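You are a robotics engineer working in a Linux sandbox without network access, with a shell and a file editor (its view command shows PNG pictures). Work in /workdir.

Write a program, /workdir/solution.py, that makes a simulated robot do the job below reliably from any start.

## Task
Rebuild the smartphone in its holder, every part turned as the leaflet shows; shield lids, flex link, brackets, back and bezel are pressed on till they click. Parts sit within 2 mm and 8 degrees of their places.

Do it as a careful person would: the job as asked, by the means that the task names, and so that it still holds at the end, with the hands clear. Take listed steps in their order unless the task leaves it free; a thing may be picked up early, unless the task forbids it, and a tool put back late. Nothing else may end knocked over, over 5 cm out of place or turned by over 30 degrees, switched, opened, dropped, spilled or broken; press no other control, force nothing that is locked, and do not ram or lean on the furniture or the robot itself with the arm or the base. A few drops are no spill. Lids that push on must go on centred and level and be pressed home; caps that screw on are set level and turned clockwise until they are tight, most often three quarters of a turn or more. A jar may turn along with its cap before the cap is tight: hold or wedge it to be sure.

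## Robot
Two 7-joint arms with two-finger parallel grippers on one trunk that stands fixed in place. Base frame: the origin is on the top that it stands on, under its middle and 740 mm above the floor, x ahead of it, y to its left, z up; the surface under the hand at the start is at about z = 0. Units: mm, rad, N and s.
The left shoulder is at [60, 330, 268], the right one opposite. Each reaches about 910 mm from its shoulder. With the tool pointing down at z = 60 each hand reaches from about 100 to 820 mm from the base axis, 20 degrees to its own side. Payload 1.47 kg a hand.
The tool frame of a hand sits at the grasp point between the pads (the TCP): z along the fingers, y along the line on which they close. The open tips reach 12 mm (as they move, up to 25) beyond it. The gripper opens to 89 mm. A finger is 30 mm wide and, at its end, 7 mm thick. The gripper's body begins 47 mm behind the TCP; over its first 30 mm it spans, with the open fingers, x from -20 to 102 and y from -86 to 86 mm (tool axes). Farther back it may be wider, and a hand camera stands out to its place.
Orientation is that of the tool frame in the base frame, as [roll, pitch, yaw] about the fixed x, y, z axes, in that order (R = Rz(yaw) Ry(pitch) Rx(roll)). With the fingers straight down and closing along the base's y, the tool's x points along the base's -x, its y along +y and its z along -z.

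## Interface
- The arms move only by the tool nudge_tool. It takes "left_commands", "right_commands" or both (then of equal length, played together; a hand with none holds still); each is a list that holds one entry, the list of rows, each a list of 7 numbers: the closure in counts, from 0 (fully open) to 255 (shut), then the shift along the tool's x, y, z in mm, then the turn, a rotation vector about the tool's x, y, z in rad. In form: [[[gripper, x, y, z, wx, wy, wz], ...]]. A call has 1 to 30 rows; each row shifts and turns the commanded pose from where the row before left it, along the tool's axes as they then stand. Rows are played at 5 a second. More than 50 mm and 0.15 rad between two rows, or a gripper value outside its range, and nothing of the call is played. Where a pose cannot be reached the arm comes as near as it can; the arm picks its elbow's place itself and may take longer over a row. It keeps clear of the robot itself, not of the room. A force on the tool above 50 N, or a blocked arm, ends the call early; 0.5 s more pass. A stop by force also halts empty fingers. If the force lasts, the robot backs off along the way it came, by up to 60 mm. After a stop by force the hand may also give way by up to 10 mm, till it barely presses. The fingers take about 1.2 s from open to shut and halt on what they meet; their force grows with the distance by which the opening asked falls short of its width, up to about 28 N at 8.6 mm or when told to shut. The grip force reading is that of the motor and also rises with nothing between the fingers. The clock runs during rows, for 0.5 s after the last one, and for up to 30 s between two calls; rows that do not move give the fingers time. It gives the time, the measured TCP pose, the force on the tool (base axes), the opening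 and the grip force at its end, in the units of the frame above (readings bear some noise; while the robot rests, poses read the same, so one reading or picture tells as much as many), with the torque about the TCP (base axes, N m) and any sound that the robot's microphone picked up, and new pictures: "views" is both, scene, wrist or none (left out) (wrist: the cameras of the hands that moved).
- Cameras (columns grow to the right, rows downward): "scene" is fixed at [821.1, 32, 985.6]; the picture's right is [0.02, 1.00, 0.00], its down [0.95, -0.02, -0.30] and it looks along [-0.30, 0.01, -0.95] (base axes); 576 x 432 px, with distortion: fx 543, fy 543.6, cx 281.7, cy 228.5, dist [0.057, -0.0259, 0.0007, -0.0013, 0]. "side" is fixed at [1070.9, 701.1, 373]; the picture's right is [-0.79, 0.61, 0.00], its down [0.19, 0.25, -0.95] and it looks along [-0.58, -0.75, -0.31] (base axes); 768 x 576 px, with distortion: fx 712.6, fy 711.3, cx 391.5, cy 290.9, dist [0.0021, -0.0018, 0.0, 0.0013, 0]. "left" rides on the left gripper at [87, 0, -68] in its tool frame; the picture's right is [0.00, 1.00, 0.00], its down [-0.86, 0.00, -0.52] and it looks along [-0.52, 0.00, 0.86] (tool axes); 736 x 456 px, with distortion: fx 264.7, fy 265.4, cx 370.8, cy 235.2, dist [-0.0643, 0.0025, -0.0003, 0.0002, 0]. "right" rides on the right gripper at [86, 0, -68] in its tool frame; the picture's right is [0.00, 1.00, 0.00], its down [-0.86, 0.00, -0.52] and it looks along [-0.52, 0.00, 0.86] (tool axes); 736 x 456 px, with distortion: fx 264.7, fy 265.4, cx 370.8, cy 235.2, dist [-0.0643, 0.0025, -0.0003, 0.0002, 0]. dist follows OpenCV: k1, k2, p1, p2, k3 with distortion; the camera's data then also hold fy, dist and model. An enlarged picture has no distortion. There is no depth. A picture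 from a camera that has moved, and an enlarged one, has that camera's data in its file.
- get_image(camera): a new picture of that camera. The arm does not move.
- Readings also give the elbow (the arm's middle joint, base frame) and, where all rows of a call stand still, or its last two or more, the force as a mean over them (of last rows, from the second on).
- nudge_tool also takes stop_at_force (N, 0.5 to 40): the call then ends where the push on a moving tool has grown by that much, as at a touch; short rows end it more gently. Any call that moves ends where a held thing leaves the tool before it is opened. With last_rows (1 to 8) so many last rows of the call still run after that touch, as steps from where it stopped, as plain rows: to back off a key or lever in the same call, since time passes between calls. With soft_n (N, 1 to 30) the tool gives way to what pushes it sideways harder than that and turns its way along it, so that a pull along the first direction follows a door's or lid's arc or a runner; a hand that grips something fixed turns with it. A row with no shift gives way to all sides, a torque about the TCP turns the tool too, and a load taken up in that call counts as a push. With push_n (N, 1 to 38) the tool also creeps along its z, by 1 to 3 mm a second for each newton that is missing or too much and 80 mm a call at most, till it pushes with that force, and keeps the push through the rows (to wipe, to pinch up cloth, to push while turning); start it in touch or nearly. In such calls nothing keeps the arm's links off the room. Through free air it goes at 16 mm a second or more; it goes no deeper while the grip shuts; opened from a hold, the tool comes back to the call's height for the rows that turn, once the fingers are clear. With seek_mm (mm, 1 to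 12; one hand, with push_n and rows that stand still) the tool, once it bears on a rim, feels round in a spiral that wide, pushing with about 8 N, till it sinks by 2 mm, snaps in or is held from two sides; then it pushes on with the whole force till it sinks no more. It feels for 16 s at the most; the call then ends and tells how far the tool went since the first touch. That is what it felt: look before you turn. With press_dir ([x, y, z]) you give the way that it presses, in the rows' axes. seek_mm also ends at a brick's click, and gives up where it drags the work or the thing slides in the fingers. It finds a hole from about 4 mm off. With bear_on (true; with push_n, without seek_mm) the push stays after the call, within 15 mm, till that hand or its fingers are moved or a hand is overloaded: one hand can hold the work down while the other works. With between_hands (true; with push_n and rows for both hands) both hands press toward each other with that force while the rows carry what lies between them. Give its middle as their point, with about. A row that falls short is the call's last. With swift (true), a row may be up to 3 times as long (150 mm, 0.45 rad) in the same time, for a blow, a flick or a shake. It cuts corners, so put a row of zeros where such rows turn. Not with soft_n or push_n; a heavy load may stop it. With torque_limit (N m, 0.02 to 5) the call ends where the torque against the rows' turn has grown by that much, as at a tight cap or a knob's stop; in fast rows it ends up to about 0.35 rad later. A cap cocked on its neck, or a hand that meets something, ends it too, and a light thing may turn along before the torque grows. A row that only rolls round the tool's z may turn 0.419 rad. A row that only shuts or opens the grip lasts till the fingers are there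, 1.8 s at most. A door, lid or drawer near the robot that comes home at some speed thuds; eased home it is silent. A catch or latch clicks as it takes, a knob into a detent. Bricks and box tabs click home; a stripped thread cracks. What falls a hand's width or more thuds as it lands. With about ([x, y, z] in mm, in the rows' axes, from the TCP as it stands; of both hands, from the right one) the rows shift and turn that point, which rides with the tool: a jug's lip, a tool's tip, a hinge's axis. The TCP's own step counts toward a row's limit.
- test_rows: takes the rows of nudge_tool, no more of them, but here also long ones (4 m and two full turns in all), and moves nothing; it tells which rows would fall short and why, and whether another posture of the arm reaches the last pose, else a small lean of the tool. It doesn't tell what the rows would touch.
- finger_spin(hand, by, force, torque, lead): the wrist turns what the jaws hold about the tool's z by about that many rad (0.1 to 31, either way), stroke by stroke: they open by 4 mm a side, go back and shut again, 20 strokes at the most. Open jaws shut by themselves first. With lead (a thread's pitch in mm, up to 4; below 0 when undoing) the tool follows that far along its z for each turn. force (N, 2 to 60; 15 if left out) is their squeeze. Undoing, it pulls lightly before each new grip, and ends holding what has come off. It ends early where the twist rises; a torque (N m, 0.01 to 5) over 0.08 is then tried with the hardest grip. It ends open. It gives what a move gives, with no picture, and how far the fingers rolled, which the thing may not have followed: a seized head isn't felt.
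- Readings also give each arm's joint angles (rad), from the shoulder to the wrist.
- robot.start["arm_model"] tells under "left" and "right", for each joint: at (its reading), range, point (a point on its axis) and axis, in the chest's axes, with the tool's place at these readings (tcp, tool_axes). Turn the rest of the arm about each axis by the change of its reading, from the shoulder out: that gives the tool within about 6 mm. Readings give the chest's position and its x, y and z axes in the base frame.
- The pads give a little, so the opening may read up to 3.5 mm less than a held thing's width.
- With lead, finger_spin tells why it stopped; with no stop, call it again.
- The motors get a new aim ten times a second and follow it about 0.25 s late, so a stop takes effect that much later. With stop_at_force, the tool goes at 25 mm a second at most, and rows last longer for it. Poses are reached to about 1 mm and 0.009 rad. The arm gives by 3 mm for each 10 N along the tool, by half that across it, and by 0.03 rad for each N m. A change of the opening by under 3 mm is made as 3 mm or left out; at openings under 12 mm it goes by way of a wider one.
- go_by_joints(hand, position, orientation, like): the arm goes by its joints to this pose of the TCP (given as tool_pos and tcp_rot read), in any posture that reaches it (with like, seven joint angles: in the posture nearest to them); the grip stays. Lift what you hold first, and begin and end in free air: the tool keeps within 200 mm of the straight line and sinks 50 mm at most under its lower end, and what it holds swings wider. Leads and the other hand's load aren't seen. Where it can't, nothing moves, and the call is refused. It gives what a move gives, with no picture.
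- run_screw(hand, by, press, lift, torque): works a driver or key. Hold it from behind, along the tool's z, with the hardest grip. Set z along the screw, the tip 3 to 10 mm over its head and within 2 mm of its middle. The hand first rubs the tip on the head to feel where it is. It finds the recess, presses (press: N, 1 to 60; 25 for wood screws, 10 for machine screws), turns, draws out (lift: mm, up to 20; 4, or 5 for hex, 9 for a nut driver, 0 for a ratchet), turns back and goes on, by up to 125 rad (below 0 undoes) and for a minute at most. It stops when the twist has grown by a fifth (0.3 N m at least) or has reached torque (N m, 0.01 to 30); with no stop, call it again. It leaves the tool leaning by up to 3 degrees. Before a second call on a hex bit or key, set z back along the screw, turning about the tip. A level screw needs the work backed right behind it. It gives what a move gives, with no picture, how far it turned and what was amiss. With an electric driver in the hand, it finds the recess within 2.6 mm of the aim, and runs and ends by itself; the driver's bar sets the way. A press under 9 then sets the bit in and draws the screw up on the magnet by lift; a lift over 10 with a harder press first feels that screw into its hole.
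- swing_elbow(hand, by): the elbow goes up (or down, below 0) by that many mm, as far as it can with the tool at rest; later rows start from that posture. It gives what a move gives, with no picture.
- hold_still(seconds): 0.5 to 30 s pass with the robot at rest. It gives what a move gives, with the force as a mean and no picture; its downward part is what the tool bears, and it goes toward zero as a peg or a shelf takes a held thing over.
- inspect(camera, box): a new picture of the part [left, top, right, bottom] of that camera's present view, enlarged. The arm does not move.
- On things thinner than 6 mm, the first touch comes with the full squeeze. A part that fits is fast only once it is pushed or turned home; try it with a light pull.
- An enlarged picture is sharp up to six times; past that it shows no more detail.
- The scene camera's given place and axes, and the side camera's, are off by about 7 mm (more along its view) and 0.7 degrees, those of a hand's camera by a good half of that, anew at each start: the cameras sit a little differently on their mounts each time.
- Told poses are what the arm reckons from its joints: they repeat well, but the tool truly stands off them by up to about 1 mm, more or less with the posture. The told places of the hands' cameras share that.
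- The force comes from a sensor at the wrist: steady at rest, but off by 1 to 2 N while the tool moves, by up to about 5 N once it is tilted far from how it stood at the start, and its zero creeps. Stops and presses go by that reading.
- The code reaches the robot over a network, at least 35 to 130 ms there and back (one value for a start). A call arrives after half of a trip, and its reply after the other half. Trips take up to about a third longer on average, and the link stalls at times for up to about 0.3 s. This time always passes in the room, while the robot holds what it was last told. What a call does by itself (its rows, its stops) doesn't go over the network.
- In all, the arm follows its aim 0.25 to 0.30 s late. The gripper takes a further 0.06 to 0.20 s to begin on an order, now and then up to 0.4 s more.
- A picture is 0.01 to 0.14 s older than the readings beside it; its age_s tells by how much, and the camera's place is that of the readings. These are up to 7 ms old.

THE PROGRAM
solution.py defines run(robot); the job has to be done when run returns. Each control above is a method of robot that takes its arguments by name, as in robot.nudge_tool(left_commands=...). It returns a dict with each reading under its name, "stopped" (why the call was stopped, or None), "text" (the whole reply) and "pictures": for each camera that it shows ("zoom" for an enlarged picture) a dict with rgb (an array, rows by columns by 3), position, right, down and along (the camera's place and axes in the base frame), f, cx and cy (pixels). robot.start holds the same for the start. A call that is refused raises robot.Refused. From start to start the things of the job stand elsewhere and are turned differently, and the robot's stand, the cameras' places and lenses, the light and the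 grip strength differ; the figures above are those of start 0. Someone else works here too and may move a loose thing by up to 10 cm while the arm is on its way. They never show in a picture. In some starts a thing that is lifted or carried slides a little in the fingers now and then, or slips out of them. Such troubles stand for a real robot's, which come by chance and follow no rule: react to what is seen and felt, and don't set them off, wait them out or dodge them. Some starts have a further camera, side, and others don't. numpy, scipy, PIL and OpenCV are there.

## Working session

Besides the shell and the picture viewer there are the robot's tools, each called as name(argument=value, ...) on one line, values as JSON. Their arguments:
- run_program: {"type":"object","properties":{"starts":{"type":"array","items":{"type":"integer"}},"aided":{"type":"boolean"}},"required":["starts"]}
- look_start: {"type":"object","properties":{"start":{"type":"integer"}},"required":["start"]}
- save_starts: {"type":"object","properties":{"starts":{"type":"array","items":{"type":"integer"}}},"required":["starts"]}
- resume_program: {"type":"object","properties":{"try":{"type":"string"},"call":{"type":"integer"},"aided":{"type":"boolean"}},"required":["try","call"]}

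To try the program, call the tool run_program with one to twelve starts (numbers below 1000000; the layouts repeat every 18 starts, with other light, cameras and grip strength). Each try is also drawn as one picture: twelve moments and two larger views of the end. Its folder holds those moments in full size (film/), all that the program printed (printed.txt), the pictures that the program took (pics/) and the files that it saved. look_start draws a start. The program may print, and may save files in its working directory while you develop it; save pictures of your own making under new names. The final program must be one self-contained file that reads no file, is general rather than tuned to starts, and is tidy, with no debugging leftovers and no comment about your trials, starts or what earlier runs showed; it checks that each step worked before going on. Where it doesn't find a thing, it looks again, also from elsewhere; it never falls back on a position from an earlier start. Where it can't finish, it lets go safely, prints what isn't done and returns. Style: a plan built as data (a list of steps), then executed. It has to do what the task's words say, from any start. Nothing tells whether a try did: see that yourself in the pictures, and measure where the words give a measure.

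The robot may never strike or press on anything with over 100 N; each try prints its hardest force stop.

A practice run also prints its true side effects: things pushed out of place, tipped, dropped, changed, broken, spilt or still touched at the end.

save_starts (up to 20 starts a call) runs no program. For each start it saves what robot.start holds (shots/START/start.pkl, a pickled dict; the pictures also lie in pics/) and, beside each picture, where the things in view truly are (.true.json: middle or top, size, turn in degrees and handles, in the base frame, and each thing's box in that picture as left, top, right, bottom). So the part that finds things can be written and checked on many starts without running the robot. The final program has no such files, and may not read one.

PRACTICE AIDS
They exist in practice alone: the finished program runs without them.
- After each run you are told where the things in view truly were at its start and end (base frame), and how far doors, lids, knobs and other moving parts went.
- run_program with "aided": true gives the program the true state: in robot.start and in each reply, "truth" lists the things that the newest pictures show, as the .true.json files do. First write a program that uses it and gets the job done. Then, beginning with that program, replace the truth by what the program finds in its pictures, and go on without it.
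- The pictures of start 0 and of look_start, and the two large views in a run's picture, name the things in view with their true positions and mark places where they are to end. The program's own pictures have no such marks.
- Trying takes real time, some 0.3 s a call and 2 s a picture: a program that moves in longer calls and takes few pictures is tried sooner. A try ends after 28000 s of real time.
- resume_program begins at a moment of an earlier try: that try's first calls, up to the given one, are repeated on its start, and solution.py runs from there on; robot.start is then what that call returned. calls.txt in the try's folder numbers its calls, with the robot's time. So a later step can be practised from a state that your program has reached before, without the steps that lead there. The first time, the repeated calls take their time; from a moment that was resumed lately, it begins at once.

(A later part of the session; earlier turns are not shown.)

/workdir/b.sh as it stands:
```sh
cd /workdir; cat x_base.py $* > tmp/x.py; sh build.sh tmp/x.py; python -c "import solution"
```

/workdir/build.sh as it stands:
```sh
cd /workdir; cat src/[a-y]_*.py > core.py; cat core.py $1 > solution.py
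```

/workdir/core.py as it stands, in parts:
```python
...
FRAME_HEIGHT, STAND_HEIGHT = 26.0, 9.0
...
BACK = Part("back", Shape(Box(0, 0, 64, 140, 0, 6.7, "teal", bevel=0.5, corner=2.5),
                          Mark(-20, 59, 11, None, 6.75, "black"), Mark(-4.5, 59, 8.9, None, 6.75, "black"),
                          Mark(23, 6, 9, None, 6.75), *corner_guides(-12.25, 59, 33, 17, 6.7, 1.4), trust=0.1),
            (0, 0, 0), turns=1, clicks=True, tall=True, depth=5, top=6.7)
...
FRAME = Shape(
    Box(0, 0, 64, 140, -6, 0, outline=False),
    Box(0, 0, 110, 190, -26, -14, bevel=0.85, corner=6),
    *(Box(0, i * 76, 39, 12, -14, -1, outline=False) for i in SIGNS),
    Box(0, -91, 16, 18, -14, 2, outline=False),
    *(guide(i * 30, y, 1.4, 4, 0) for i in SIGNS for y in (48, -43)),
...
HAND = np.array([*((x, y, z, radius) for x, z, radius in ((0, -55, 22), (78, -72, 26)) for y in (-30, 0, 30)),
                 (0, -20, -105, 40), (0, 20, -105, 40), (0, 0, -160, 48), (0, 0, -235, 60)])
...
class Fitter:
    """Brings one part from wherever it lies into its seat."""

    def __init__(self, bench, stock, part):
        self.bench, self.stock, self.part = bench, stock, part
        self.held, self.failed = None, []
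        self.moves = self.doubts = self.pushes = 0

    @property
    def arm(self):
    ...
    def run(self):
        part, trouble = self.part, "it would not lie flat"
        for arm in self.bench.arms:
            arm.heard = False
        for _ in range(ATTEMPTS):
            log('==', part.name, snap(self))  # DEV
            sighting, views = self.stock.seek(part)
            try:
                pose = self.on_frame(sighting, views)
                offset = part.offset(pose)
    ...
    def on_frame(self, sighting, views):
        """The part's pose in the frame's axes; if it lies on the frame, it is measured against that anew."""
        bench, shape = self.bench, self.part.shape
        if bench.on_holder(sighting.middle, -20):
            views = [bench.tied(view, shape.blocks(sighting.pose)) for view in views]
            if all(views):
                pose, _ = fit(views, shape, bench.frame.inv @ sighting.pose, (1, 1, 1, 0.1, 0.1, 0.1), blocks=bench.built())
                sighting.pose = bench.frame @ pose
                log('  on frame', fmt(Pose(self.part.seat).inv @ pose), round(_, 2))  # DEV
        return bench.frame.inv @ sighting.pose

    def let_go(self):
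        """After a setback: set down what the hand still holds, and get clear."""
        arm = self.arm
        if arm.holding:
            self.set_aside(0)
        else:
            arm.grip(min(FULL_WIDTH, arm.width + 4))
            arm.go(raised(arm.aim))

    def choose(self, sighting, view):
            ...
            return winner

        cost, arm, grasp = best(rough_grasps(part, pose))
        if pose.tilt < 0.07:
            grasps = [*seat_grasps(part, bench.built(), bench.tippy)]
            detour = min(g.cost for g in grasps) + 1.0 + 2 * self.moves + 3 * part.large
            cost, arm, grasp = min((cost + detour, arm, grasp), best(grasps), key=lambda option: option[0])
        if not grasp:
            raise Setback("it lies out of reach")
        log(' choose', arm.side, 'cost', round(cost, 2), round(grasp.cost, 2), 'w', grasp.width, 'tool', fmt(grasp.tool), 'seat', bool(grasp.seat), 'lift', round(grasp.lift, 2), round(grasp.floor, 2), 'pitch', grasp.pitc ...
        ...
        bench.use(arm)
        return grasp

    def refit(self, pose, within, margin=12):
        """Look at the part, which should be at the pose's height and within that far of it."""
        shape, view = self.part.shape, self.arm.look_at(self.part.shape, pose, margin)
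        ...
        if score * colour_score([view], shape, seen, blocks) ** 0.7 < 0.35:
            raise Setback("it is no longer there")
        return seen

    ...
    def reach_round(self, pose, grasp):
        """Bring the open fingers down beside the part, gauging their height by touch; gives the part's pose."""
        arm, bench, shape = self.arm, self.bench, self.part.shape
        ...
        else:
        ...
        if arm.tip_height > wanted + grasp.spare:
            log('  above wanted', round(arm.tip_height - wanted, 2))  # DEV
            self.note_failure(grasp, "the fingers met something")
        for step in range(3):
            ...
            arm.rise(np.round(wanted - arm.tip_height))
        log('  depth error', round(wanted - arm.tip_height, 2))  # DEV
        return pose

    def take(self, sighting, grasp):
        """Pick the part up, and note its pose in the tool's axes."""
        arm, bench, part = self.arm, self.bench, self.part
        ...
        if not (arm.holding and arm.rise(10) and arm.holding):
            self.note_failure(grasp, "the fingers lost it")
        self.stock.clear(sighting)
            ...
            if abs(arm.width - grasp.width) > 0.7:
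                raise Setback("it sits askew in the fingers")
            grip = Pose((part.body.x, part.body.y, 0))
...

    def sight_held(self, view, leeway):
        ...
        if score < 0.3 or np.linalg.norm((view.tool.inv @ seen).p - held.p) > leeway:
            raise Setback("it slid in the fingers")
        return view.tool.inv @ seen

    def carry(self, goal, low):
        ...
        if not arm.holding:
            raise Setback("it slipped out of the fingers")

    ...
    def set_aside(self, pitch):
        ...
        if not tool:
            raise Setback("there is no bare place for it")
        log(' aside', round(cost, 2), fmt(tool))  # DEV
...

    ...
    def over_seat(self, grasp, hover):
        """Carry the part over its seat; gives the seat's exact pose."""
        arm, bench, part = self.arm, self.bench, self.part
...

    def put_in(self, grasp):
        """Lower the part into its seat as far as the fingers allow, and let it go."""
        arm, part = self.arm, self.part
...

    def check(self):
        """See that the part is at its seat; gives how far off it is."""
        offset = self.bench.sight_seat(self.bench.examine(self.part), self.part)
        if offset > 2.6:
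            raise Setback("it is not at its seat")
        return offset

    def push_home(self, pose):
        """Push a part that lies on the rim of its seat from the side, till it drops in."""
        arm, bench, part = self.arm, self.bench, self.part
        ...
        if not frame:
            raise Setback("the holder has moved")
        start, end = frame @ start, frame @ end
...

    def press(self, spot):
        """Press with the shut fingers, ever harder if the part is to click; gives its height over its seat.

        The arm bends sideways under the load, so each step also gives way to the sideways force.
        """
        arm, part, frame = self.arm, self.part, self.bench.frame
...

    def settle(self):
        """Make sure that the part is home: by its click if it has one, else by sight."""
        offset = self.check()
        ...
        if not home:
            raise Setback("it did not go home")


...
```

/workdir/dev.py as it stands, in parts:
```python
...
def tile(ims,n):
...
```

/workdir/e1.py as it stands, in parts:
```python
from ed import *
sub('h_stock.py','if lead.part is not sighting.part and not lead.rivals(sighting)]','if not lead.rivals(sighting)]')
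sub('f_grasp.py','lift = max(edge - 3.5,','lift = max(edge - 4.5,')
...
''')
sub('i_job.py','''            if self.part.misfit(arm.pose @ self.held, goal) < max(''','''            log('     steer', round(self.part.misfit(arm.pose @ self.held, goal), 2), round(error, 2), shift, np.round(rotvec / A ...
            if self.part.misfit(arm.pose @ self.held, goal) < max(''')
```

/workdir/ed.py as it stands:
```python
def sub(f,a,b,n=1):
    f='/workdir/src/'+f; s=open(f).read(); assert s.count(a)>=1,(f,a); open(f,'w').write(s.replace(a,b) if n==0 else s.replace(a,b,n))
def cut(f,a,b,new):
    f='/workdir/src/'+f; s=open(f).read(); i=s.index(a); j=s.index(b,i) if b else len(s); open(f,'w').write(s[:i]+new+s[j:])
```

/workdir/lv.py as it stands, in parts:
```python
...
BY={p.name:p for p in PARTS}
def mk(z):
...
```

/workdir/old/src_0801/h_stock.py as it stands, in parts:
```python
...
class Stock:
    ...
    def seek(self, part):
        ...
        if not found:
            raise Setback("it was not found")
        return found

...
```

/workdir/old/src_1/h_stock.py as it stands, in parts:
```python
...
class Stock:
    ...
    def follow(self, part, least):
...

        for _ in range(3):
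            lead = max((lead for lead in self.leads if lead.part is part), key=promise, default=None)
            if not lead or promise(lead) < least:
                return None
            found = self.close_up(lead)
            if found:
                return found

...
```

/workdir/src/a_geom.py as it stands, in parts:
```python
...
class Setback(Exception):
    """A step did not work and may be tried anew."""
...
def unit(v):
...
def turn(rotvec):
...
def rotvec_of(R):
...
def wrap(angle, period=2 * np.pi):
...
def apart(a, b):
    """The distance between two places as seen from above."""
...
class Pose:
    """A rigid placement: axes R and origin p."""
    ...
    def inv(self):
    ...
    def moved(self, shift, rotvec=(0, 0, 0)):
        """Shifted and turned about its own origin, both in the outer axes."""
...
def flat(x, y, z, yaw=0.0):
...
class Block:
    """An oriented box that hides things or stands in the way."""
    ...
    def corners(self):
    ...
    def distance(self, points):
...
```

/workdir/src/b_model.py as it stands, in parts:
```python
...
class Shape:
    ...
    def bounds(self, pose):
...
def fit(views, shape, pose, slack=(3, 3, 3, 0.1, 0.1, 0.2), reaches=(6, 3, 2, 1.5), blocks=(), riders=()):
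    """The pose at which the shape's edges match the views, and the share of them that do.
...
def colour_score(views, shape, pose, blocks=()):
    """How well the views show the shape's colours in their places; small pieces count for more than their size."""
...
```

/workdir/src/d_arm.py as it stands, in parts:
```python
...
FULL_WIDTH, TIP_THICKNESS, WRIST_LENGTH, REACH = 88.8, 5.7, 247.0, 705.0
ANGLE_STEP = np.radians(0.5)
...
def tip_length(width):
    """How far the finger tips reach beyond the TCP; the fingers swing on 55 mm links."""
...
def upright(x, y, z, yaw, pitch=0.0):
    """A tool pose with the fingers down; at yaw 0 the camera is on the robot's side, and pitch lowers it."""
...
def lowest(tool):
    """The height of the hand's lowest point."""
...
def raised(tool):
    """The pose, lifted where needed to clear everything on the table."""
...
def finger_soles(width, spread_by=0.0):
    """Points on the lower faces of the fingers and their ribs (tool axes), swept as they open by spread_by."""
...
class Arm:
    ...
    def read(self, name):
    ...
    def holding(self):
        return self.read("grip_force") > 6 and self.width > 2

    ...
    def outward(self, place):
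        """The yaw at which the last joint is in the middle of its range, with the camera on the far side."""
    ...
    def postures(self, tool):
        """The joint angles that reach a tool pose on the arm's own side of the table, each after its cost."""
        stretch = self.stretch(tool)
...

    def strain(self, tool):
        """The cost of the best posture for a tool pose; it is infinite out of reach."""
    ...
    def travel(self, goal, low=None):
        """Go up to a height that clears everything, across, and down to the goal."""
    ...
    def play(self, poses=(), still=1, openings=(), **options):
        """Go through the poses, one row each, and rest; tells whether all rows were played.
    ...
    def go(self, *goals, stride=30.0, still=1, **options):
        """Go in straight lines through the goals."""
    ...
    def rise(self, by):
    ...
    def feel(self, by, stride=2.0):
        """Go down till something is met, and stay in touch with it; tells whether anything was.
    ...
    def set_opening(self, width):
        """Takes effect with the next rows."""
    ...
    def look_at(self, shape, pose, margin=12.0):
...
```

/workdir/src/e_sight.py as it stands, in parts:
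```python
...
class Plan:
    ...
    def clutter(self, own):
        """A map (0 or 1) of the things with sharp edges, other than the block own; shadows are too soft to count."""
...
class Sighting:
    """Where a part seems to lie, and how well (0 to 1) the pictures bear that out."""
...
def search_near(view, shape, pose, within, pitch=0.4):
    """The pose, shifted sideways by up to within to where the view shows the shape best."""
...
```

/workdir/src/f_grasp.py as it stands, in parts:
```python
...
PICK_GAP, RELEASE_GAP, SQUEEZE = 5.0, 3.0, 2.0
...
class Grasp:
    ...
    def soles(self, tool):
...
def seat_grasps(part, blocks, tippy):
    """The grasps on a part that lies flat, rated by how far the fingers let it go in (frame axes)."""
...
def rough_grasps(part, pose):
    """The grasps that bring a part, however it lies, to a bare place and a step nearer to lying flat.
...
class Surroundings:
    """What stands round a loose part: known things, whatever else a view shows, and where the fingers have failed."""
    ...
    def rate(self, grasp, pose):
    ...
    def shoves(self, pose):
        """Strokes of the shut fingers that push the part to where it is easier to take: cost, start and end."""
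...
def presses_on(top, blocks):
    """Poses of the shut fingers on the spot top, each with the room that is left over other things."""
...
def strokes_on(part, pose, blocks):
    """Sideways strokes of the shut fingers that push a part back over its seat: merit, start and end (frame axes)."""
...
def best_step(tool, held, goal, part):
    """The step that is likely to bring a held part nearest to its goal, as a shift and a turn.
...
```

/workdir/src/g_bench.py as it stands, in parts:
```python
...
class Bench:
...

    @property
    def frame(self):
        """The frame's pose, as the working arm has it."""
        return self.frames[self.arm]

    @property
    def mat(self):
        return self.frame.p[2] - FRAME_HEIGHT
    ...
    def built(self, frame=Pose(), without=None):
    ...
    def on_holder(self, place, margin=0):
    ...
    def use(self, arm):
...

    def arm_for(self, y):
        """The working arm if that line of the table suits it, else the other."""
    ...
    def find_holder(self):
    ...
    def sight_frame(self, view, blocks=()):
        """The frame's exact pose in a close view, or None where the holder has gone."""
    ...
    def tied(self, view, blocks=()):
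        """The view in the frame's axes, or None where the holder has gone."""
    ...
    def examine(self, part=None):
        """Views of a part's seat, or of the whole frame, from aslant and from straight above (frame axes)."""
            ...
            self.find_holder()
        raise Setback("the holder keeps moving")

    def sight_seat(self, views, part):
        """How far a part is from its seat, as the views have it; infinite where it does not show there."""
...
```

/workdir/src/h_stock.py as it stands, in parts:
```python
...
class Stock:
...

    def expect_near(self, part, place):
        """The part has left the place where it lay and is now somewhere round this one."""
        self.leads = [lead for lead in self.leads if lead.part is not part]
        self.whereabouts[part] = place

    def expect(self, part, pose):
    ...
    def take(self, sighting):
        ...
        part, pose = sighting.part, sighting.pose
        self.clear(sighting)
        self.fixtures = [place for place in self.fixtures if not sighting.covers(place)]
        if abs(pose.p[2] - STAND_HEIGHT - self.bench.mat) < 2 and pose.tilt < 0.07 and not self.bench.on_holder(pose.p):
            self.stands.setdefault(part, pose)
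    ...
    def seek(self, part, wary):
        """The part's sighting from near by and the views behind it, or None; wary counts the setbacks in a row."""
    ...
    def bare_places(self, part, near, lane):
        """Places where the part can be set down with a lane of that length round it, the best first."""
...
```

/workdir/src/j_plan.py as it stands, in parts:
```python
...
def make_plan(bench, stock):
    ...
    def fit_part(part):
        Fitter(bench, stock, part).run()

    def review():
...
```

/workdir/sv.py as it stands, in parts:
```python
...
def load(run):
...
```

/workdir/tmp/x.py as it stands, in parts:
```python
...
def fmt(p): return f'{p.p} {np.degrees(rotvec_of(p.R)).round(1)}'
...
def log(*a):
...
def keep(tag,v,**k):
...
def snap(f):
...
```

```bash
cd /workdir && cat > src/i_job.py <<'EOF'


# ---------------------------------------------------------------- fitting a part

ATTEMPTS = 24
HARDEST_PRESS = 40.0
GIVE, SIDE_GIVE, SAG = 0.3, 0.15, 0.025      # mm for each N: the arm along and across the tool, and the holder
TIPPING, LANE = (1.6, 1.42, 1.25), 28.0


class Fitter:
    """Brings one part from wherever it lies into its seat."""

    def __init__(self, bench, stock, part):
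        self.bench, self.stock, self.part = bench, stock, part
        self.held, self.failed = None, []
        self.moves = self.shoves = self.doubts = self.pushes = self.presses = self.upsets = 0

    @property
    def arm(self):
        return self.bench.arm

    @property
    def stuck(self):
        """Whether the part has to come off the holder, so that what lies under it can be checked."""
        return self.upsets >= 3

    def run(self):
        """Tells whether the part is home; if not, it lies clear of the holder."""
        bench, stock, part = self.bench, self.stock, self.part
        trouble, wary = "it would not lie flat", 0
        for arm in bench.arms:
            arm.heard = False
        for _ in range(ATTEMPTS):
            try:
                if wary:
                    self.let_go()
                log('==', part.name, snap(self))  # DEV
                found = stock.seek(part, wary)
                if not found:
                    trouble = "it was not found"
                    break
                if self.stuck and not bench.on_holder(found[0].middle):
                    return False
                if self.advance(*found):
                    self.upsets += 1
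                    self.settle()
                    stock.forget(part)
                    bench.seated.append(part)
                    return True
                wary = 0
            except Setback as setback:
                trouble, wary = setback, wary + 1
                log('SETBACK', setback)  # DEV
        raise Setback(trouble)

    def advance(self, sighting, views):
        """Do what brings the part a step further; tells whether it should now be at its seat."""
        part, pose = self.part, self.on_frame(sighting, views)
        offset = part.offset(pose)
        if offset < 1.0 + 0.3 * part.clicks and self.doubts < 2:
            self.doubts += 1
            return True
        if offset < 8 and self.pushes < 4 and (self.failed or not (part.tall or self.stuck)):
            self.push_home(pose)
            return True
        if offset >= 8 and part.clicks and self.bench.on_holder(sighting.middle, -10):
            self.upsets += 3
        choice = self.choose(sighting, views[0])
        if not isinstance(choice, Grasp):
            self.shove(sighting, *choice)
            return False
        self.take(sighting, choice)
        if not choice.seat:
            self.set_aside(choice.tips)
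            return False
        self.put_in(choice)
        return True

    def on_frame(self, sighting, views):
        """The part's pose in the frame's axes; if it lies on the frame, it is measured against that anew."""
        bench, shape = self.bench, self.part.shape
        if bench.on_holder(sighting.middle, -20):
            views = [bench.tied(view, shape.blocks(sighting.pose)) for view in views]
            if all(views):
                pose, _ = fit(views, shape, bench.frame.inv @ sighting.pose, (1, 1, 1, 0.1, 0.1, 0.1), blocks=bench.built())
                sighting.pose = bench.frame @ pose
                log('  on frame', fmt(Pose(self.part.seat).inv @ pose), round(_, 2))  # DEV
        return bench.frame.inv @ sighting.pose

    def let_go(self):
        """After a setback: set down what the hand still holds, and get clear."""
        arm = self.arm
        if arm.holding:
            self.set_aside()
        else:
            arm.grip(min(FULL_WIDTH, arm.width + 4))
            arm.go(raised(arm.aim))

    def choose(self, sighting, view):
        """Pick the arm, and a grasp for the seat if the part lies well, else one for a bare place or a shove."""
        bench, part, pose = self.bench, self.part, sighting.pose
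        around = Surroundings(sighting, view, bench.built(bench.frame) + self.stock.blocks(part),
                              self.arm.leaflet, self.failed, bench.on_holder(sighting.middle))
        options = [bench.easiest((around.rate(g, pose), [pose @ g.tool], g) for g in rough_grasps(part, pose))]
        if options[0][0] > 3.5:
            options.append(bench.easiest((cost + 2.5 + self.shoves, stroke, stroke) for cost, *stroke in around.shoves(pose)))
        if pose.tilt < 0.07 and not self.stuck:
            grasps = [*seat_grasps(part, bench.built(), bench.tippy)]
            detour = min(g.cost for g in grasps) + 1.0 + 2 * self.moves + 3 * part.large
            options.append(bench.easiest(
                (around.rate(g, pose) - detour, [pose @ g.tool, bench.frame @ g.seat @ g.tool], g) for g in grasps))
        cost, arm, choice = min(options, key=lambda option: option[0])
        if not choice:
            raise Setback("it lies out of reach")
        log(' choose', arm.side, 'costs', [round(float(o[0]), 2) for o in options], *((round(choice.cost, 2), 'w', choice.width, 'tool', fmt(choice.tool), 'seat', bool(choice.seat), 'lift', round(choice.lift, 2), round(choice.floor, 2), 'tips', choice.tips) if isinstance(choice, Grasp) else ('SHOVE', fmt(choice[0]), choice[1].p)))  # DEV
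        keep('clutter', view, part=part.name, P=pose, G=pose @ choice.tool if isinstance(choice, Grasp) else choice[0], w=getattr(choice, 'width', 0), chart=np.packbits(around.clutter > 0), n=around.clutter.shape)  # DEV
        bench.use(arm)
        return choice

    def note_failure(self, soles, why):
        self.failed.append(soles)
        raise Setback(why)

    def shove(self, sighting, start, end):
        """Push the part away from what keeps the fingers off it."""
        arm, way = self.arm, end.p - start.p
        self.shoves += 1
        arm.set_opening(0)
        arm.travel(start.moved(22 * Z), start)
        wanted = start.p[2] - tip_length(0)
        if arm.feel(arm.tip_height - wanted, stride=1):
            if arm.tip_height > wanted + 1.5:
                self.note_failure(arm.pose(finger_soles(0)), "the fingers met something")
            arm.rise(1)
        low = arm.aim
        arm.go(low.moved(way), stride=2, stop_at_force=4)
        log('  shoved', arm.pose.p - low.p, round(arm.tip_height - wanted, 2), arm.reply['stopped'])  # DEV
        self.stock.expect(self.part, sighting.pose.moved(0.8 * (arm.aim.p - low.p)))
        back = arm.aim.moved(-0.2 * way)
        arm.go(back, raised(back))

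    def refit(self, pose, within, margin=12):
        """Look at the part, which should be at the pose's height and within that far of it."""
        shape, view = self.part.shape, self.arm.look_at(self.part.shape, pose, margin)
        blocks = self.bench.built(self.bench.frame) if self.bench.on_holder(pose.p) else []
        starts = pose, search_near(view, shape, pose, within, max(0.4, shape.radius / 60))[1]
        seen, score = max((fit([view], shape, start, (1, 1, 0.02, 0.003, 0.003, 0.05), blocks=blocks) for start in starts),
                          key=lambda item: item[1])
        keep('refit', view, part=self.part.name, P=seen)  # DEV
        log('  refit', seen.p - pose.p, round(score, 2))  # DEV
        if score * colour_score([view], shape, seen, blocks) ** 0.7 < 0.35:
            raise Setback("it is no longer there")
        return seen

    def reach_round(self, pose, grasp):
        """Bring the open fingers down beside the part, gauging their height by touch; gives the part's pose."""
        arm, bench, shape = self.arm, self.bench, self.part.shape
        arm.set_opening(min(FULL_WIDTH, grasp.width + grasp.gap))
        tool = pose @ grasp.tool
        arm.travel(tool.moved(max(20, shape.bounds(pose).corners()[:, 2].max() - lowest(tool) + 15) * Z), tool)
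        pose = self.refit(pose, 5)
        tool = pose @ grasp.tool
        bottom, top = np.sort(shape.bounds(pose).corners()[:, 2])[[0, -1]]
        arm.go(tool.moved((top + 8 - lowest(tool)) * Z))
        if bench.on_holder(pose.p) or pose.tilt > 0.07 and part_is_long(self.part):
            arm.feel(arm.tip_height - tool.p[2] + tip_length(arm.width), stride=1)
        else:
            stand = STAND_HEIGHT * (abs(bottom - STAND_HEIGHT - bench.mat) < 2)
            touched = arm.feel(arm.tip_height - bottom + stand + 2)
            error = min((arm.tip_height + height - bottom for height in (0, stand)), key=abs)
            if touched and grasp.seat and abs(error) < 1.3:
                pose = pose.moved(error * Z)
            log('  touch', touched, round(error, 2), arm.read('force'))  # DEV
        wanted = (pose @ grasp.tool).p[2] - tip_length(arm.width)
        if arm.tip_height > max(wanted + grasp.spare, bottom + 1):
            log('  above wanted', round(arm.tip_height - wanted, 2))  # DEV
            self.note_failure(grasp.soles(arm.pose), "the fingers met something")
        for step in range(3):
            if abs(wanted - arm.tip_height) < 0.5 or (not step and arm.tip_height > wanted):
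                break
            arm.rise(np.round(wanted - arm.tip_height))
        log('  depth error', round(wanted - arm.tip_height, 2))  # DEV
        return pose

    def take(self, sighting, grasp):
        """Pick the part up, and note its pose in the tool's axes."""
        arm, part = self.arm, self.part
        self.stock.doubted.append(sighting.middle)
        pose = self.reach_round(sighting.pose, grasp)
        if grasp.seat:
            pose = self.refit(pose, 1.5)
        self.held, soles = arm.pose.inv @ pose, grasp.soles(arm.pose)
        arm.grip(grasp.width - SQUEEZE)
        log('  shut', arm.width, arm.read('grip_force'), arm.read('force'))  # DEV
        if self.bench.on_holder(pose.p) and arm.width > grasp.width + 1.5:
            arm.grip(grasp.width + grasp.gap)
            self.note_failure(soles, "the fingers caught something else")
        if not (arm.holding and arm.rise(10) and arm.holding):
            self.note_failure(soles, "the fingers lost it")
        self.stock.take(Sighting(part, pose, sighting.score))
        self.failed, self.doubts, self.pushes = [], 0, 0
        if grasp.seat:
            if abs(arm.width - grasp.width) > 0.7:
                raise Setback("it sits askew in the fingers")
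            grip = Pose((grasp.body.x, grasp.body.y, 0))
            squared = turn(-wrap(self.held.yaw, np.pi / 2) * Z) @ self.held.R
            self.held = Pose((self.held @ grip).p * (1, 0, 1), squared) @ grip.inv
            self.sight_held(arm.look_at(part.shape, arm.pose @ self.held), first=True)

    def sight_held(self, view, first=False):
        """Measure the held part's pose, or check it. To the camera, a sag looks much like a slide along the fingers."""
        shape, pose, reaches = self.part.shape, view.tool @ self.held, (14, 7, 3, 2, 1.5)
        seen, score = fit([view], shape, pose, (1, 1, 1 if self.part is BACK else 0.05, 0.02, 0.02, 0.02), reaches)
        changed = score < 0.3 or np.linalg.norm(seen.p - pose.p) > (1.0 if first else 0.6)
        log('  held', view.tool.R.T @ (seen.p - pose.p), np.degrees(rotvec_of(seen.R @ pose.R.T)), round(score, 2), self.arm.width)  # DEV
        if changed:
            sagged = (fit([view], shape, pose.moved(-sag * Z), (0.15, 0.15, 1, 0.03, 0.03, 0.02), reaches) for sag in (1, 2, 3))
            seen, score = max((*sagged, (seen, score - 0.05)), key=lambda item: item[1])
            log('  SLID', view.tool.R.T @ (seen.p - pose.p), np.degrees(rotvec_of(seen.R @ pose.R.T)), round(score, 2))  # DEV
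        keep('held', view, part=self.part.name, P=seen)  # DEV
        if score < 0.3 or apart(seen.p, pose.p) > 2.5 or seen.tilt > pose.tilt + 0.1:
            raise Setback("it slid in the fingers")
        if first or changed:
            self.held = view.tool.inv @ seen

    def carry(self, goal, low):
        """Travel with the part; if it falls on the way, it is expected near the hand."""
        arm = self.arm
        try:
            arm.travel(goal, low)
        finally:
            if not arm.holding:
                self.stock.expect_near(self.part, (arm.pose @ self.held).p)
        if not arm.holding:
            raise Setback("it slipped out of the fingers")

    def stance(self, yaw, pitch, place):
        """The tool pose in which the held part, or else the hand, touches down at a place."""
        shape, tool = self.part.shape, upright(0, 0, 0, yaw, -pitch)
        bottom = min(lowest(tool), shape.bounds(tool @ self.held).corners()[:, 2].min())
        return tool.moved((*(place - (tool @ self.held)(shape.middle))[:2], place[2] - bottom))

    def on_edge(self, tool):
        """Whether the held part would not fall face up by itself."""
        return (tool @ self.held).R[2, 2] < 0.5

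    def resting_poses(self, tips):
        """The tool poses in which the held part may be set down, roughly the best first, each after its cost."""
        arm, stand = self.arm, self.stock.stands.get(self.part)
        if stand and not tips:
            for yaw in stand.yaw - (upright(0, 0, 0, 0) @ self.held).yaw + np.pi * np.arange(2):
                yield -1, self.stance(yaw, 0, stand.p)
        for pitch in TIPPING if tips else (0,):
            trial = self.stance(0, pitch, 0 * Z)
            lane = LANE * (tips and self.on_edge(trial))
            if pitch <= min(TIPPING) or (lane and lowest(trial) > 1):
                for cost, place in self.stock.bare_places(self.part, arm.pose.p, lane)[:60]:
                    for wrist in (0, 0.5, -0.5, 1, -1, 1.5, -1.5):
                        tool = self.stance(arm.outward(place) + wrist, pitch, np.array([*place[:2], self.bench.mat]))
                        yield cost + 4 * (max(TIPPING) - pitch), tool.moved(lane * unit(tool.R[:, 2] * (1, 1, 0)))

    def set_aside(self, tips=False):
        """Set the held part down on its stand or on a bare place of the mat, with the hand tipped over if need be.

        A part that is left on its edge is let go on the move, so that it tumbles onto its underside.
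        """
        arm, bench, part = self.arm, self.bench, self.part
        things = bench.built(bench.frame) + self.stock.blocks(part)
        things += [Block(Pose(place), np.full(3, 8)) for place, _ in self.stock.spots]
        best = np.inf, None
        for cost, tool in self.resting_poses(tips):
            if cost < best[0]:
                sweep = -3.5 * LANE * unit(tool.R[:, 2] * (1, 1, 0)) * (tips and self.on_edge(tool))
                hand = np.vstack([tool(HAND[:, :3]) + t * sweep for t in (0, 0.5, 1)])
                cost += max(0, 6 - min(np.min(thing.distance(hand) - np.tile(HAND[:, 3], 3)) for thing in things))
                if cost < best[0]:
                    cost += max(arm.strain(tool), arm.strain(tool.moved(sweep)) if sweep.any() else 0)
                    best = min(best, (cost, (tool, sweep)), key=lambda item: item[0])
        if not best[1]:
            raise Setback("there is no bare place for it")
        tool, sweep = best[1]
        log(' aside', round(best[0], 2), fmt(tool), sweep)  # DEV
        self.moves += 1
        self.carry(tool.moved(8 * Z), tool)
        touched = arm.feel(16)
        log('  down', touched, arm.pose.p - tool.p, arm.read('force'), arm.read('joint angles'))  # DEV
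        pose, opening = arm.pose @ self.held, min(FULL_WIDTH, arm.width + 6)
        if sweep.any():
            arm.rise(2)
            arm.play([arm.aim.moved(t * sweep / 4) for t in range(1, 5)], openings=(arm.opening, arm.opening, opening + 4))
            log('  swept', arm.reply['stopped'])  # DEV
        arm.grip(opening)
        if tips:
            self.stock.expect_near(part, pose(part.shape.middle) + sweep / 2)
        else:
            self.stock.expect(part, flat(*pose(part.shape.middle)[:2], max(bench.mat, pose.p[2]), pose.yaw))
        arm.go(raised(arm.aim))

    def sight_goal(self, grasp, check=False):
        """The seat's exact pose in a new picture, or None where the holder has gone."""
        arm, bench, part, base = self.arm, self.bench, self.part, self.part.base
        view = arm.look_at(part.shape, arm.pose @ self.held, 30)
        if check:
            self.sight_held(view)
        blocks = part.shape.blocks(arm.pose @ self.held)
        frame = bench.sight_frame(view, blocks)
        if frame and base:
            seen, score = fit([view], base.shape, frame @ Pose(base.seat), (0.3, 0.3, 0.02, 0.001, 0.001, 0.01),
                              (3, 2, 1.5), blocks + bench.built(frame, base))
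            log('     base', fmt((frame @ Pose(base.seat)).inv @ seen), round(score, 2))  # DEV
            frame = seen @ Pose(base.seat).inv if score > 0.5 else frame
        if frame and check: keep('seat', view, part=part.name, P=arm.pose @ self.held, F=frame)  # DEV
        return frame and frame @ grasp.seat

    def over_seat(self, grasp, hover):
        """Carry the part over its seat; gives the seat's exact pose."""
        arm, bench = self.arm, self.bench
        for _ in range(2):
            tool = bench.frame @ grasp.seat @ self.held.inv
            self.carry(tool.moved((hover + 5) * Z), tool)
            seat = self.sight_goal(grasp, check=True)
            if seat:
                return seat
            bench.use(bench.other)
            try:
                bench.find_holder()
            finally:
                bench.use(arm)
        raise Setback("the holder keeps moving")

    def steer(self, grasp, seat, hover, tolerance):
        """Bring the held part exactly over its seat, by sight for the last bit; gives the seat's pose."""
        arm, part = self.arm, self.part
        for step in range(12):
            goal = seat.moved(hover * Z)
            if part.misfit(arm.pose @ self.held, goal) < 0.6 and abs((arm.pose @ self.held).p[2] - goal.p[2]) < 1:
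                seat = self.sight_goal(grasp) or seat
                log('     resight', goal.inv(seat.moved(hover * Z).p))  # DEV
                goal = seat.moved(hover * Z)
            misfit = part.misfit(arm.pose @ self.held, goal)
            shift, rotvec = best_step(arm.pose, self.held, goal, part)
            log('     steer', round(misfit, 2), shift, np.round(rotvec / ANGLE_STEP), arm.read('joint angles') if misfit > 1 else '')  # DEV
            if not arm.holding or not shift[2] and (misfit < tolerance + 0.015 * step or not np.any([shift, rotvec])):
                break
            arm.play([arm.aim.moved(shift, rotvec)], still=2, stop_at_force=4)
        return seat

    def put_in(self, grasp):
        """Lower the part into its seat as far as the fingers allow, and let it go."""
        arm, part = self.arm, self.part
        clear = max(part.rim, grasp.lift)
        hover = grasp.floor if grasp.floor > clear else clear + 1.5
        seat = self.over_seat(grasp, hover)
        self.stock.expect(part, seat)
        for attempt in range(5):
            tolerance = 0.15 + 0.04 * attempt
            seat = self.steer(grasp, seat, hover, tolerance)
            free, pose = arm.read("force")[2], arm.pose @ self.held
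            log('  steered', fmt(seat.inv @ pose))  # DEV
            if part.misfit(pose, seat) > 0.6 and arm.holding:
                continue
            for _ in range(int(np.clip(hover - grasp.floor + 0.5, 0, 7))):
                arm.rise(-1)
                pose = arm.pose @ self.held
                if arm.read("force")[2] - free > 1.5 or not arm.holding:
                    break
            log('     down', (seat.inv @ pose).p, round(part.misfit(pose, seat), 2), round(arm.read("force")[2] - free, 1))  # DEV
            if (seat.inv @ pose).p[2] < part.rim - 0.9 or not arm.holding:
                break
            seat = self.sight_goal(grasp) or seat
            log('     seen', (seat.inv @ pose).p, round(part.misfit(pose, seat), 2))  # DEV
            if part.misfit(pose, seat) < tolerance + 0.15 or attempt == 4:
                break
            arm.rise(2)
        arm.grip(grasp.width + RELEASE_GAP)
        arm.rise(25)

    def check(self):
        """See that the part is at its seat; gives how far off it is."""
        offset = self.bench.sight_seat(self.bench.examine(self.part), self.part)
        if offset > 2.6:
            raise Setback("it is not at its seat")
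        return offset

    def push_home(self, pose):
        """Push a part that lies on the rim of its seat from the side, till it drops in."""
        arm, bench, part = self.arm, self.bench, self.part
        self.pushes += 1
        self.stock.expect(part, bench.frame @ Pose(part.seat))
        strokes = sorted(strokes_on(part, pose, bench.built()), key=lambda stroke: -stroke[0])[:12]
        merit, start, end = max(strokes, key=lambda stroke: stroke[0] - 0.3 * arm.strain(bench.frame @ stroke[1]))
        arm.set_opening(0)
        arm.travel((bench.frame @ start).moved(12 * Z), bench.frame @ start)
        frame = bench.sight_frame(arm.look_at(FRAME, bench.frame), part.shape.blocks(bench.frame @ pose))
        if not frame:
            raise Setback("the holder has moved")
        start, end = frame @ start, frame @ end
        drop = np.floor(arm.tip_height - start.p[2] + tip_length(0))
        log('  push', fmt(Pose(part.seat).inv @ pose), round(merit, 2), fmt(frame.inv @ start), round(arm.tip_height - drop - frame.p[2], 2))  # DEV
        if arm.feel(drop, stride=1):
            raise Setback("the fingers met something")
        low, ahead, free = arm.aim, unit(end.p - start.p), arm.read("force")
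        for _ in range(20):
            if (arm.pose.p - end.p) @ ahead > 0.2 * self.pushes or np.linalg.norm(arm.read("force") - free) > 6:
                break
            arm.go(arm.aim.moved(ahead), still=2)
            log('  pushed', round((arm.pose.p - end.p) @ ahead, 2), arm.read('force') - free, arm.reply['stopped'])  # DEV
        arm.go(low, low.moved(28 * Z), still=0)

    def press(self, spot):
        """Press with the shut fingers, ever harder if the part is to click; gives its height over its seat.

        The arm bends sideways under the load, so each step also gives way to the sideways force.
        """
        arm, part, frame = self.arm, self.part, self.bench.frame
        top = np.add(part.seat, (*spot, part.top))
        options = sorted(presses_on(top, self.bench.built()), key=lambda option: -option[1])[:8]
        tool = frame @ max(options, key=lambda option: option[1] - 0.3 * arm.strain(frame @ option[0]))[0]
        arm.set_opening(0)
        arm.travel(tool.moved(7 * Z), tool)
        free = arm.read("force")
        arm.feel(10, stride=1)
        start, highest = arm.aim, 1.95 + 0.2 * self.presses if part.clicks else 2.8
        self.presses += 1
        for steps_left in range(14 if part.clicks else 1, -1, -1):
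            force = arm.read("force") - free
            height = frame.inv((*arm.pose.p[:2], arm.tip_height))[2] - top[2] + SAG * force[2]
            step = min(2.0, GIVE * ((HARDEST_PRESS if part.clicks else 7) - force[2]))
            if start is arm.aim: log('     touch', round(height, 2), force)  # DEV
            if arm.heard or height > highest + 0.6 * (arm.aim is not start) or step < 0.5 or not steps_left:
                break
            arm.play([arm.aim.moved((*(1.5 * SIDE_GIVE * force[:2]), -step))], still=2)
        log('     press', round(height, 2), force, arm.heard, arm.reply['stopped'] or '')  # DEV
        arm.go(start, start.moved(25 * Z), still=0)
        return height

    def settle(self):
        """Make sure that the part is home: by its click if it has one, else by sight."""
        offset = self.check()
        if self.part.clicks:
            heights = [self.press(spot) for spot in self.part.spots if not self.arm.heard]
            home = self.arm.heard or (self.doubts and max(heights) < 0.35)
        else:
            if 1.0 < offset < 1.9:
                self.press((0, 0))
                offset = self.check()
            home = offset < 1.0 + 0.3 * self.doubts
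        if not home:
            raise Setback("it did not go home")
EOF
python - <<'EOF'
from ed import *
sub('i_job.py',"if bench.on_holder(pose.p) or pose.tilt > 0.07 and part_is_long(self.part):","if bench.on_holder(pose.p) or (pose.tilt > 0.07 and self.part.large):")
sub('d_arm.py','''    @property
    def holding(self):''','''    @property
    def opening(self):
        """The opening that the fingers were last told."""
        return FULL_WIDTH * (1 - self.closure / 255)

    @property
    def holding(self):''')
sub('g_bench.py','''    def arm_for(self, y):''','''    def easiest(self, options):
        """The cost, arm and choice of the best of the options, each a cost, the tool poses it needs and a choice."""
        winner = np.inf, None, None
        for cost, tools, choice in sorted(options, key=lambda option: option[0]):
            for arm in self.arms:
                total = cost + 0.2 * (arm is not self.arm)
                for tool in tools:
                    total += arm.strain(tool) if total < winner[0] else 0
                if total < winner[0]:
                    winner = total, arm, choice
        return winner

    def arm_for(self, y):''')
sub('h_stock.py','''    def expect_near(self, part, place):
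        """The part has left the place where it lay and is now somewhere round this one."""
        self.leads = [lead for lead in self.leads if lead.part is not part]
''','''    def forget(self, part):
        self.leads = [lead for lead in self.leads if lead.part is not part]

    def expect_near(self, part, place):
        """The part has left the place where it lay and is now somewhere round this one."""
        self.forget(part)
''')
sub('h_stock.py','''        self.clear(sighting)
        self.fixtures = [place''','''        self.clear(sighting)
        self.doubted = []
        self.fixtures = [place''')
sub('j_plan.py','''        Fitter(bench, stock, part).run()
''','''        for _ in range(3):
            if Fitter(bench, stock, part).run():
                return
            review()
        raise Setback("it does not go into its seat")
''')
EOF
cat > x_drop.py <<'EOF'

# practice only: let go of parts on the way, to exercise the recovery
RNG=None; DROPS={}
_carry=Fitter.carry
def carry(self,goal,low):
    global RNG
    arm=self.arm
    if RNG is None: RNG=np.random.default_rng(int(abs(arm.robot.start['left_tool_pos'][0]*1000+arm.robot.start['right_tool_pos'][1]*77+arm.camera.p[0]*1e4))+SEED)
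    if self.bench.on_holder(goal.p) and not DROPS.get(self.part) and RNG.random()<RATE:
        DROPS[self.part]=1
        a,b=raised(arm.aim),raised(goal); t=RNG.uniform(.25,1.0); d=unit(b.p-a.p)
        mid=a.moved(t*(b.p-a.p)-40*d,t*rotvec_of(b.R@a.R.T))
        if arm.strain(mid)<5:
            _carry(self,mid,mid); o=arm.opening
            arm.play([mid.moved(k*15*d) for k in (1,2,3)],still=2,openings=(o,min(FULL_WIDTH,arm.width+5)))
            pose=arm.pose@self.held
            self.stock.expect_near(self.part,pose.p)
            log('DROP',self.part.name,round(t,2),self.bench.frame.inv(pose.p))
            raise Setback('dropped for practice')
    _carry(self,goal,low)
Fitter.carry=carry
EOF
sh b.sh x_none.py
```

```text
(no output)
```

```bash
cd /workdir && python - <<'EOF'
from ed import *
sub('i_job.py','''                for cost, place in self.stock.bare_places(self.part, arm.pose.p, lane)[:60]:
''','''                places = self.stock.bare_places(self.part, arm.pose.p, lane)
                for cost, place in places[:30] + places[30::10]:
''')
sub('i_job.py',"TIPPING, LANE = (1.6, 1.42, 1.25), 28.0","TIPPING, LANE = (1.25, 1.42, 1.6), 28.0")
EOF
sh b.sh x_none.py; cat > tmp/t_back.py <<'EOF'
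from lv import *
import glob
for r in sorted(glob.glob('runs/037_*')):
    A=pickle.load(open(r+'/log.pkl','rb'))
    for nm in sys.argv[1:]:
      for i,z in enumerate(A):
        if z['tag']=='held' and z['part']==nm:
            v=mk(z); P=Pose(*z['P']); sh=BY[nm].shape
            o=[]
            for zs in (.05,1):
                s,sc=fit([v],sh,P,(1,1,zs,.02,.02,.02),(14,7,3,2,1.5)); h=v.tool.inv@s
                o.append(f'{h.p} {np.degrees(rotvec_of(s.R)[:2]*0+s.R[:2,2])} {sc:.2f}')
            print(r[-2:],i,*o,sep=' | ')
EOF
python tmp/t_back.py back
```

```text
37 | 250 | [ 0.69  0.03 21.55] [-0.15  0.2 ] 0.96 | [ 0.49  0.02 21.74] [-0.08  0.19] 0.97
37 | 251 | [ 0.91 -0.01 21.55] [-0.24  0.25] 0.93 | [ 0.84 -0.02 21.64] [-0.2   0.24] 0.94
38 | 250 | [-0.47  0.26 21.8 ] [-0.41  0.44] 0.86 | [-0.82  0.18 22.21] [-0.22  0.44] 0.96
38 | 251 | [-0.2   0.09 21.81] [-0.18 -0.03] 0.96 | [-0.31  0.08 21.98] [-0.29  0.  ] 0.98
44 | 238 | [ 1.52  0.1  21.78] [-0.03 -0.35] 0.89 | [ 1.21  0.1  22.09] [ 0.1  -0.33] 0.83
44 | 239 | [ 1.78  0.07 21.79] [-0.14  0.4 ] 0.85 | [ 1.4   0.05 22.02] [-0.13  0.24] 0.84
45 | 315 | [ 1.03  0.16 21.59] [-0.13  0.07] 0.92 | [ 0.82  0.15 21.87] [ 0.06 -0.02] 0.97
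45 | 316 | [ 1.33  0.14 21.59] [-0.29 -0.12] 0.93 | [ 1.05  0.11 21.87] [-0.17 -0.11] 0.94
45 | 322 | [ 0.28  0.13 21.85] [-0.07  0.06] 0.92 | [ 0.13  0.13 22.04] [0.04 0.02] 0.97
45 | 323 | [ 1.03  0.08 21.83] [ 0.18 -0.24] 0.81 | [ 1.43  0.08 21.59] [ 0.21 -0.4 ] 0.94
47 | 238 | [ 1.69  0.42 21.72] [-0.58 -0.24] 0.61 | [ 1.36  0.35 22.04] [-0.44 -0.21] 0.69
47 | 239 | [ 2.08  0.27 21.72] [0.14 0.02] 0.73 | [ 1.99  0.25 21.82] [0.2 0. ] 0.74
48 | 268 | [ 0.59  0.2  22.2 ] [-0.06 -0.2 ] 0.84 | [ 0.26  0.14 22.49] [ 0.04 -0.14] 0.85
48 | 269 | [ 1.99  0.02 22.18] [-0.08  0.1 ] 0.77 | [ 2.41 -0.   21.93] [-0.05 -0.1 ] 0.89
48 | 275 | [ 0.18  0.15 21.78] [-0.32  0.16] 0.92 | [-0.02  0.12 22.04] [-0.16  0.1 ] 0.97
48 | 276 | [ 1.02  0.05 21.77] [ 0.21 -0.54] 0.95 | [ 1.08  0.05 21.68] [ 0.17 -0.52] 0.95
48 | 282 | [ 0.01  0.2  21.82] [-0.28  0.02] 0.87 | [-0.24  0.14 22.14] [-0.08 -0.06] 0.93
48 | 283 | [ 1.01  0.05 21.8 ] [-0.03 -0.28] 0.81 | [ 1.32  0.06 21.65] [ 0.01 -0.42] 0.82
48 | 289 | [ 0.37  0.15 21.74] [-0.28  0.12] 0.89 | [ 0.19  0.11 21.98] [-0.13  0.05] 0.95
48 | 290 | [ 0.47 -0.02 21.75] [-0.36  0.34] 0.96 | [ 0.35 -0.02 21.94] [-0.25  0.27] 0.97
50 | 245 | [ 0.61  0.27 21.55] [-0.38  0.19] 0.76 | [ 0.2   0.16 22.04] [-0.09  0.16] 0.98
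50 | 246 | [ 1.46  0.05 21.54] [ 0.53 -0.45] 0.96 | [ 1.46  0.05 21.55] [ 0.53 -0.46] 0.96
50 | 252 | [-0.3   0.39 21.94] [-0.61  0.32] 0.72 | [-0.86  0.18 22.68] [-0.1   0.18] 0.97
50 | 253 | [ 0.79  0.11 21.93] [ 0.5  -0.33] 0.96 | [ 0.64  0.09 22.09] [ 0.58 -0.32] 0.94
50 | 259 | [-0.01  0.37 21.41] [-0.55  0.27] 0.77 | [-0.45  0.2  22.03] [-0.11  0.12] 0.94
50 | 269 | [ 0.75  0.22 21.51] [-0.29  0.17] 0.90 | [ 0.47  0.16 21.84] [-0.12  0.17] 0.99
50 | 270 | [ 1.02  0.09 21.51] [-0.2  -0.12] 0.92 | [ 0.74  0.07 21.79] [-0.1  -0.08] 0.98
50 | 276 | [ 0.3   0.23 21.46] [-0.32  0.1 ] 0.94 | [ 0.08  0.2  21.72] [-0.18  0.08] 0.97
50 | 277 | [ 1.05  0.1  21.44] [ 0.28 -0.46] 0.83 | [ 1.27  0.11 21.32] [ 0.32 -0.55] 0.89
50 | 283 | [ 0.66  0.29 21.36] [-0.39  0.21] 0.76 | [ 0.26  0.16 21.88] [-0.06  0.13] 0.98
52 | 550 | [ 2.3  -0.24 21.35] [-0.22 -0.08] 0.70 | [ 1.79  0.04 22.07] [ 0.25 -0.38] 0.72
52 | 551 | [ 3.73 -0.21 21.35] [ 0.7  -0.75] 0.64 | [ 3.8  -0.25 21.18] [ 0.59 -0.77] 0.68
52 | 557 | [ 1.1   0.19 20.41] [-0.08 -0.02] 0.72 | [ 0.57  0.09 20.91] [0.13 0.03] 0.94
52 | 563 | [ 0.81  0.12 21.03] [0.01 0.18] 0.88 | [ 0.39  0.08 21.37] [0.08 0.28] 0.96
52 | 564 | [ 0.92 -0.11 21.03] [-0.14  0.13] 0.91 | [ 0.8  -0.12 21.18] [-0.09  0.11] 0.91
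```

```bash
cd /workdir && cat > tmp/t_back.py <<'EOF'
from lv import *
import glob
R=(14,7,3,2,1.5)
for r in sorted(glob.glob('runs/037_*')):
    A=pickle.load(open(r+'/log.pkl','rb'))
    for nm in sys.argv[1:]:
      for i,z in enumerate(A[:-1]):
        y=A[i+1]
        if z['tag']=='held' and z['part']==nm and y['tag']=='held':
            v,w=mk(z),mk(y); P=Pose(*z['P']); sh=BY[nm].shape
            s,sc=fit([v],sh,P,(1,1,1,.02,.02,.02),R); h=v.tool.inv@s
            o=[f'{h.p} {sc:.2f}']
            for RR in (R,(3,2,1.5)):
                s2,sc2=fit([w],sh,w.tool@h,(1,1,1,.02,.02,.02),RR); h2=w.tool.inv@s2
                o.append(f'{h2.p-h.p} {np.degrees(rotvec_of(h2.R@h.R.T))} {sc2:.2f}')
            print(r[-2:],i,*o,sep=' | ')
EOF
python tmp/t_back.py back
```

```text
37 | 250 | [ 0.49  0.02 21.74] 0.97 | [ 0.25 -0.04 -0.04] [-0.06  0.12  0.04] 0.95 | [ 0.25 -0.04 -0.04] [-0.05  0.12  0.03] 0.95
38 | 250 | [-0.82  0.18 22.21] 0.96 | [ 0.42 -0.1  -0.14] [-0.08  0.02  0.06] 0.98 | [ 0.42 -0.1  -0.14] [-0.08  0.02  0.06] 0.98
44 | 238 | [ 1.21  0.1  22.09] 0.83 | [-0.3  -0.08  0.15] [-0.2   0.16  0.02] 0.95 | [-0.3  -0.08  0.16] [-0.2   0.16  0.02] 0.95
45 | 315 | [ 0.82  0.15 21.87] 0.97 | [ 0.09 -0.05  0.09] [-0.21  0.18 -0.  ] 0.95 | [ 0.09 -0.04  0.1 ] [-0.22  0.18 -0.  ] 0.95
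45 | 322 | [ 0.13  0.13 22.04] 0.97 | [ 0.08 -0.07  0.04] [-0.21  0.14  0.01] 0.95 | [ 0.08 -0.07  0.04] [-0.21  0.14  0.01] 0.95
47 | 238 | [ 1.36  0.35 22.04] 0.69 | [-0.41 -0.28  0.65] [-0.08 -0.21 -0.22] 0.80 | [-0.56 -0.28  0.7 ] [-0.17 -0.16 -0.21] 0.79
48 | 268 | [ 0.26  0.14 22.49] 0.85 | [-0.23 -0.15  0.15] [-0.29  0.22  0.05] 0.94 | [-0.23 -0.15  0.15] [-0.28  0.22  0.05] 0.94
48 | 275 | [-0.02  0.12 22.04] 0.97 | [ 0.07 -0.13  0.04] [-0.13  0.15  0.06] 0.95 | [ 0.07 -0.13  0.04] [-0.13  0.15  0.06] 0.95
48 | 282 | [-0.24  0.14 22.14] 0.93 | [ 0.08 -0.15  0.01] [-0.06  0.15  0.06] 0.95 | [ 0.08 -0.15  0.01] [-0.06  0.15  0.06] 0.95
48 | 289 | [ 0.19  0.11 21.98] 0.95 | [ 0.13 -0.13 -0.01] [-0.06  0.12  0.04] 0.97 | [ 0.13 -0.13 -0.01] [-0.06  0.12  0.04] 0.97
50 | 245 | [ 0.2   0.16 22.04] 0.98 | [ 0.18 -0.13  0.  ] [0.02 0.03 0.02] 0.98 | [ 0.18 -0.13  0.  ] [0.02 0.03 0.03] 0.98
50 | 252 | [-0.86  0.18 22.68] 0.97 | [ 0.22 -0.15  0.04] [-0.01  0.04  0.05] 0.98 | [ 0.22 -0.15  0.04] [-0.01  0.04  0.05] 0.98
50 | 269 | [ 0.47  0.16 21.84] 0.99 | [ 0.15 -0.1   0.02] [0.07 0.03 0.03] 0.98 | [ 0.15 -0.1   0.02] [0.07 0.03 0.03] 0.98
50 | 276 | [ 0.08  0.2  21.72] 0.97 | [ 0.18 -0.13  0.05] [-0.04  0.03  0.03] 0.97 | [ 0.18 -0.13  0.05] [-0.04  0.03  0.03] 0.98
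52 | 550 | [ 1.79  0.04 22.07] 0.72 | [-0.45 -0.13  0.28] [-0.17  0.08  0.17] 0.84 | [-0.48 -0.13  0.29] [-0.19  0.09  0.17] 0.83
52 | 563 | [ 0.39  0.08 21.37] 0.96 | [ 0.33 -0.2  -0.13] [-0.15  0.17  0.08] 0.92 | [ 0.33 -0.2  -0.12] [-0.15  0.17  0.08] 0.92
```

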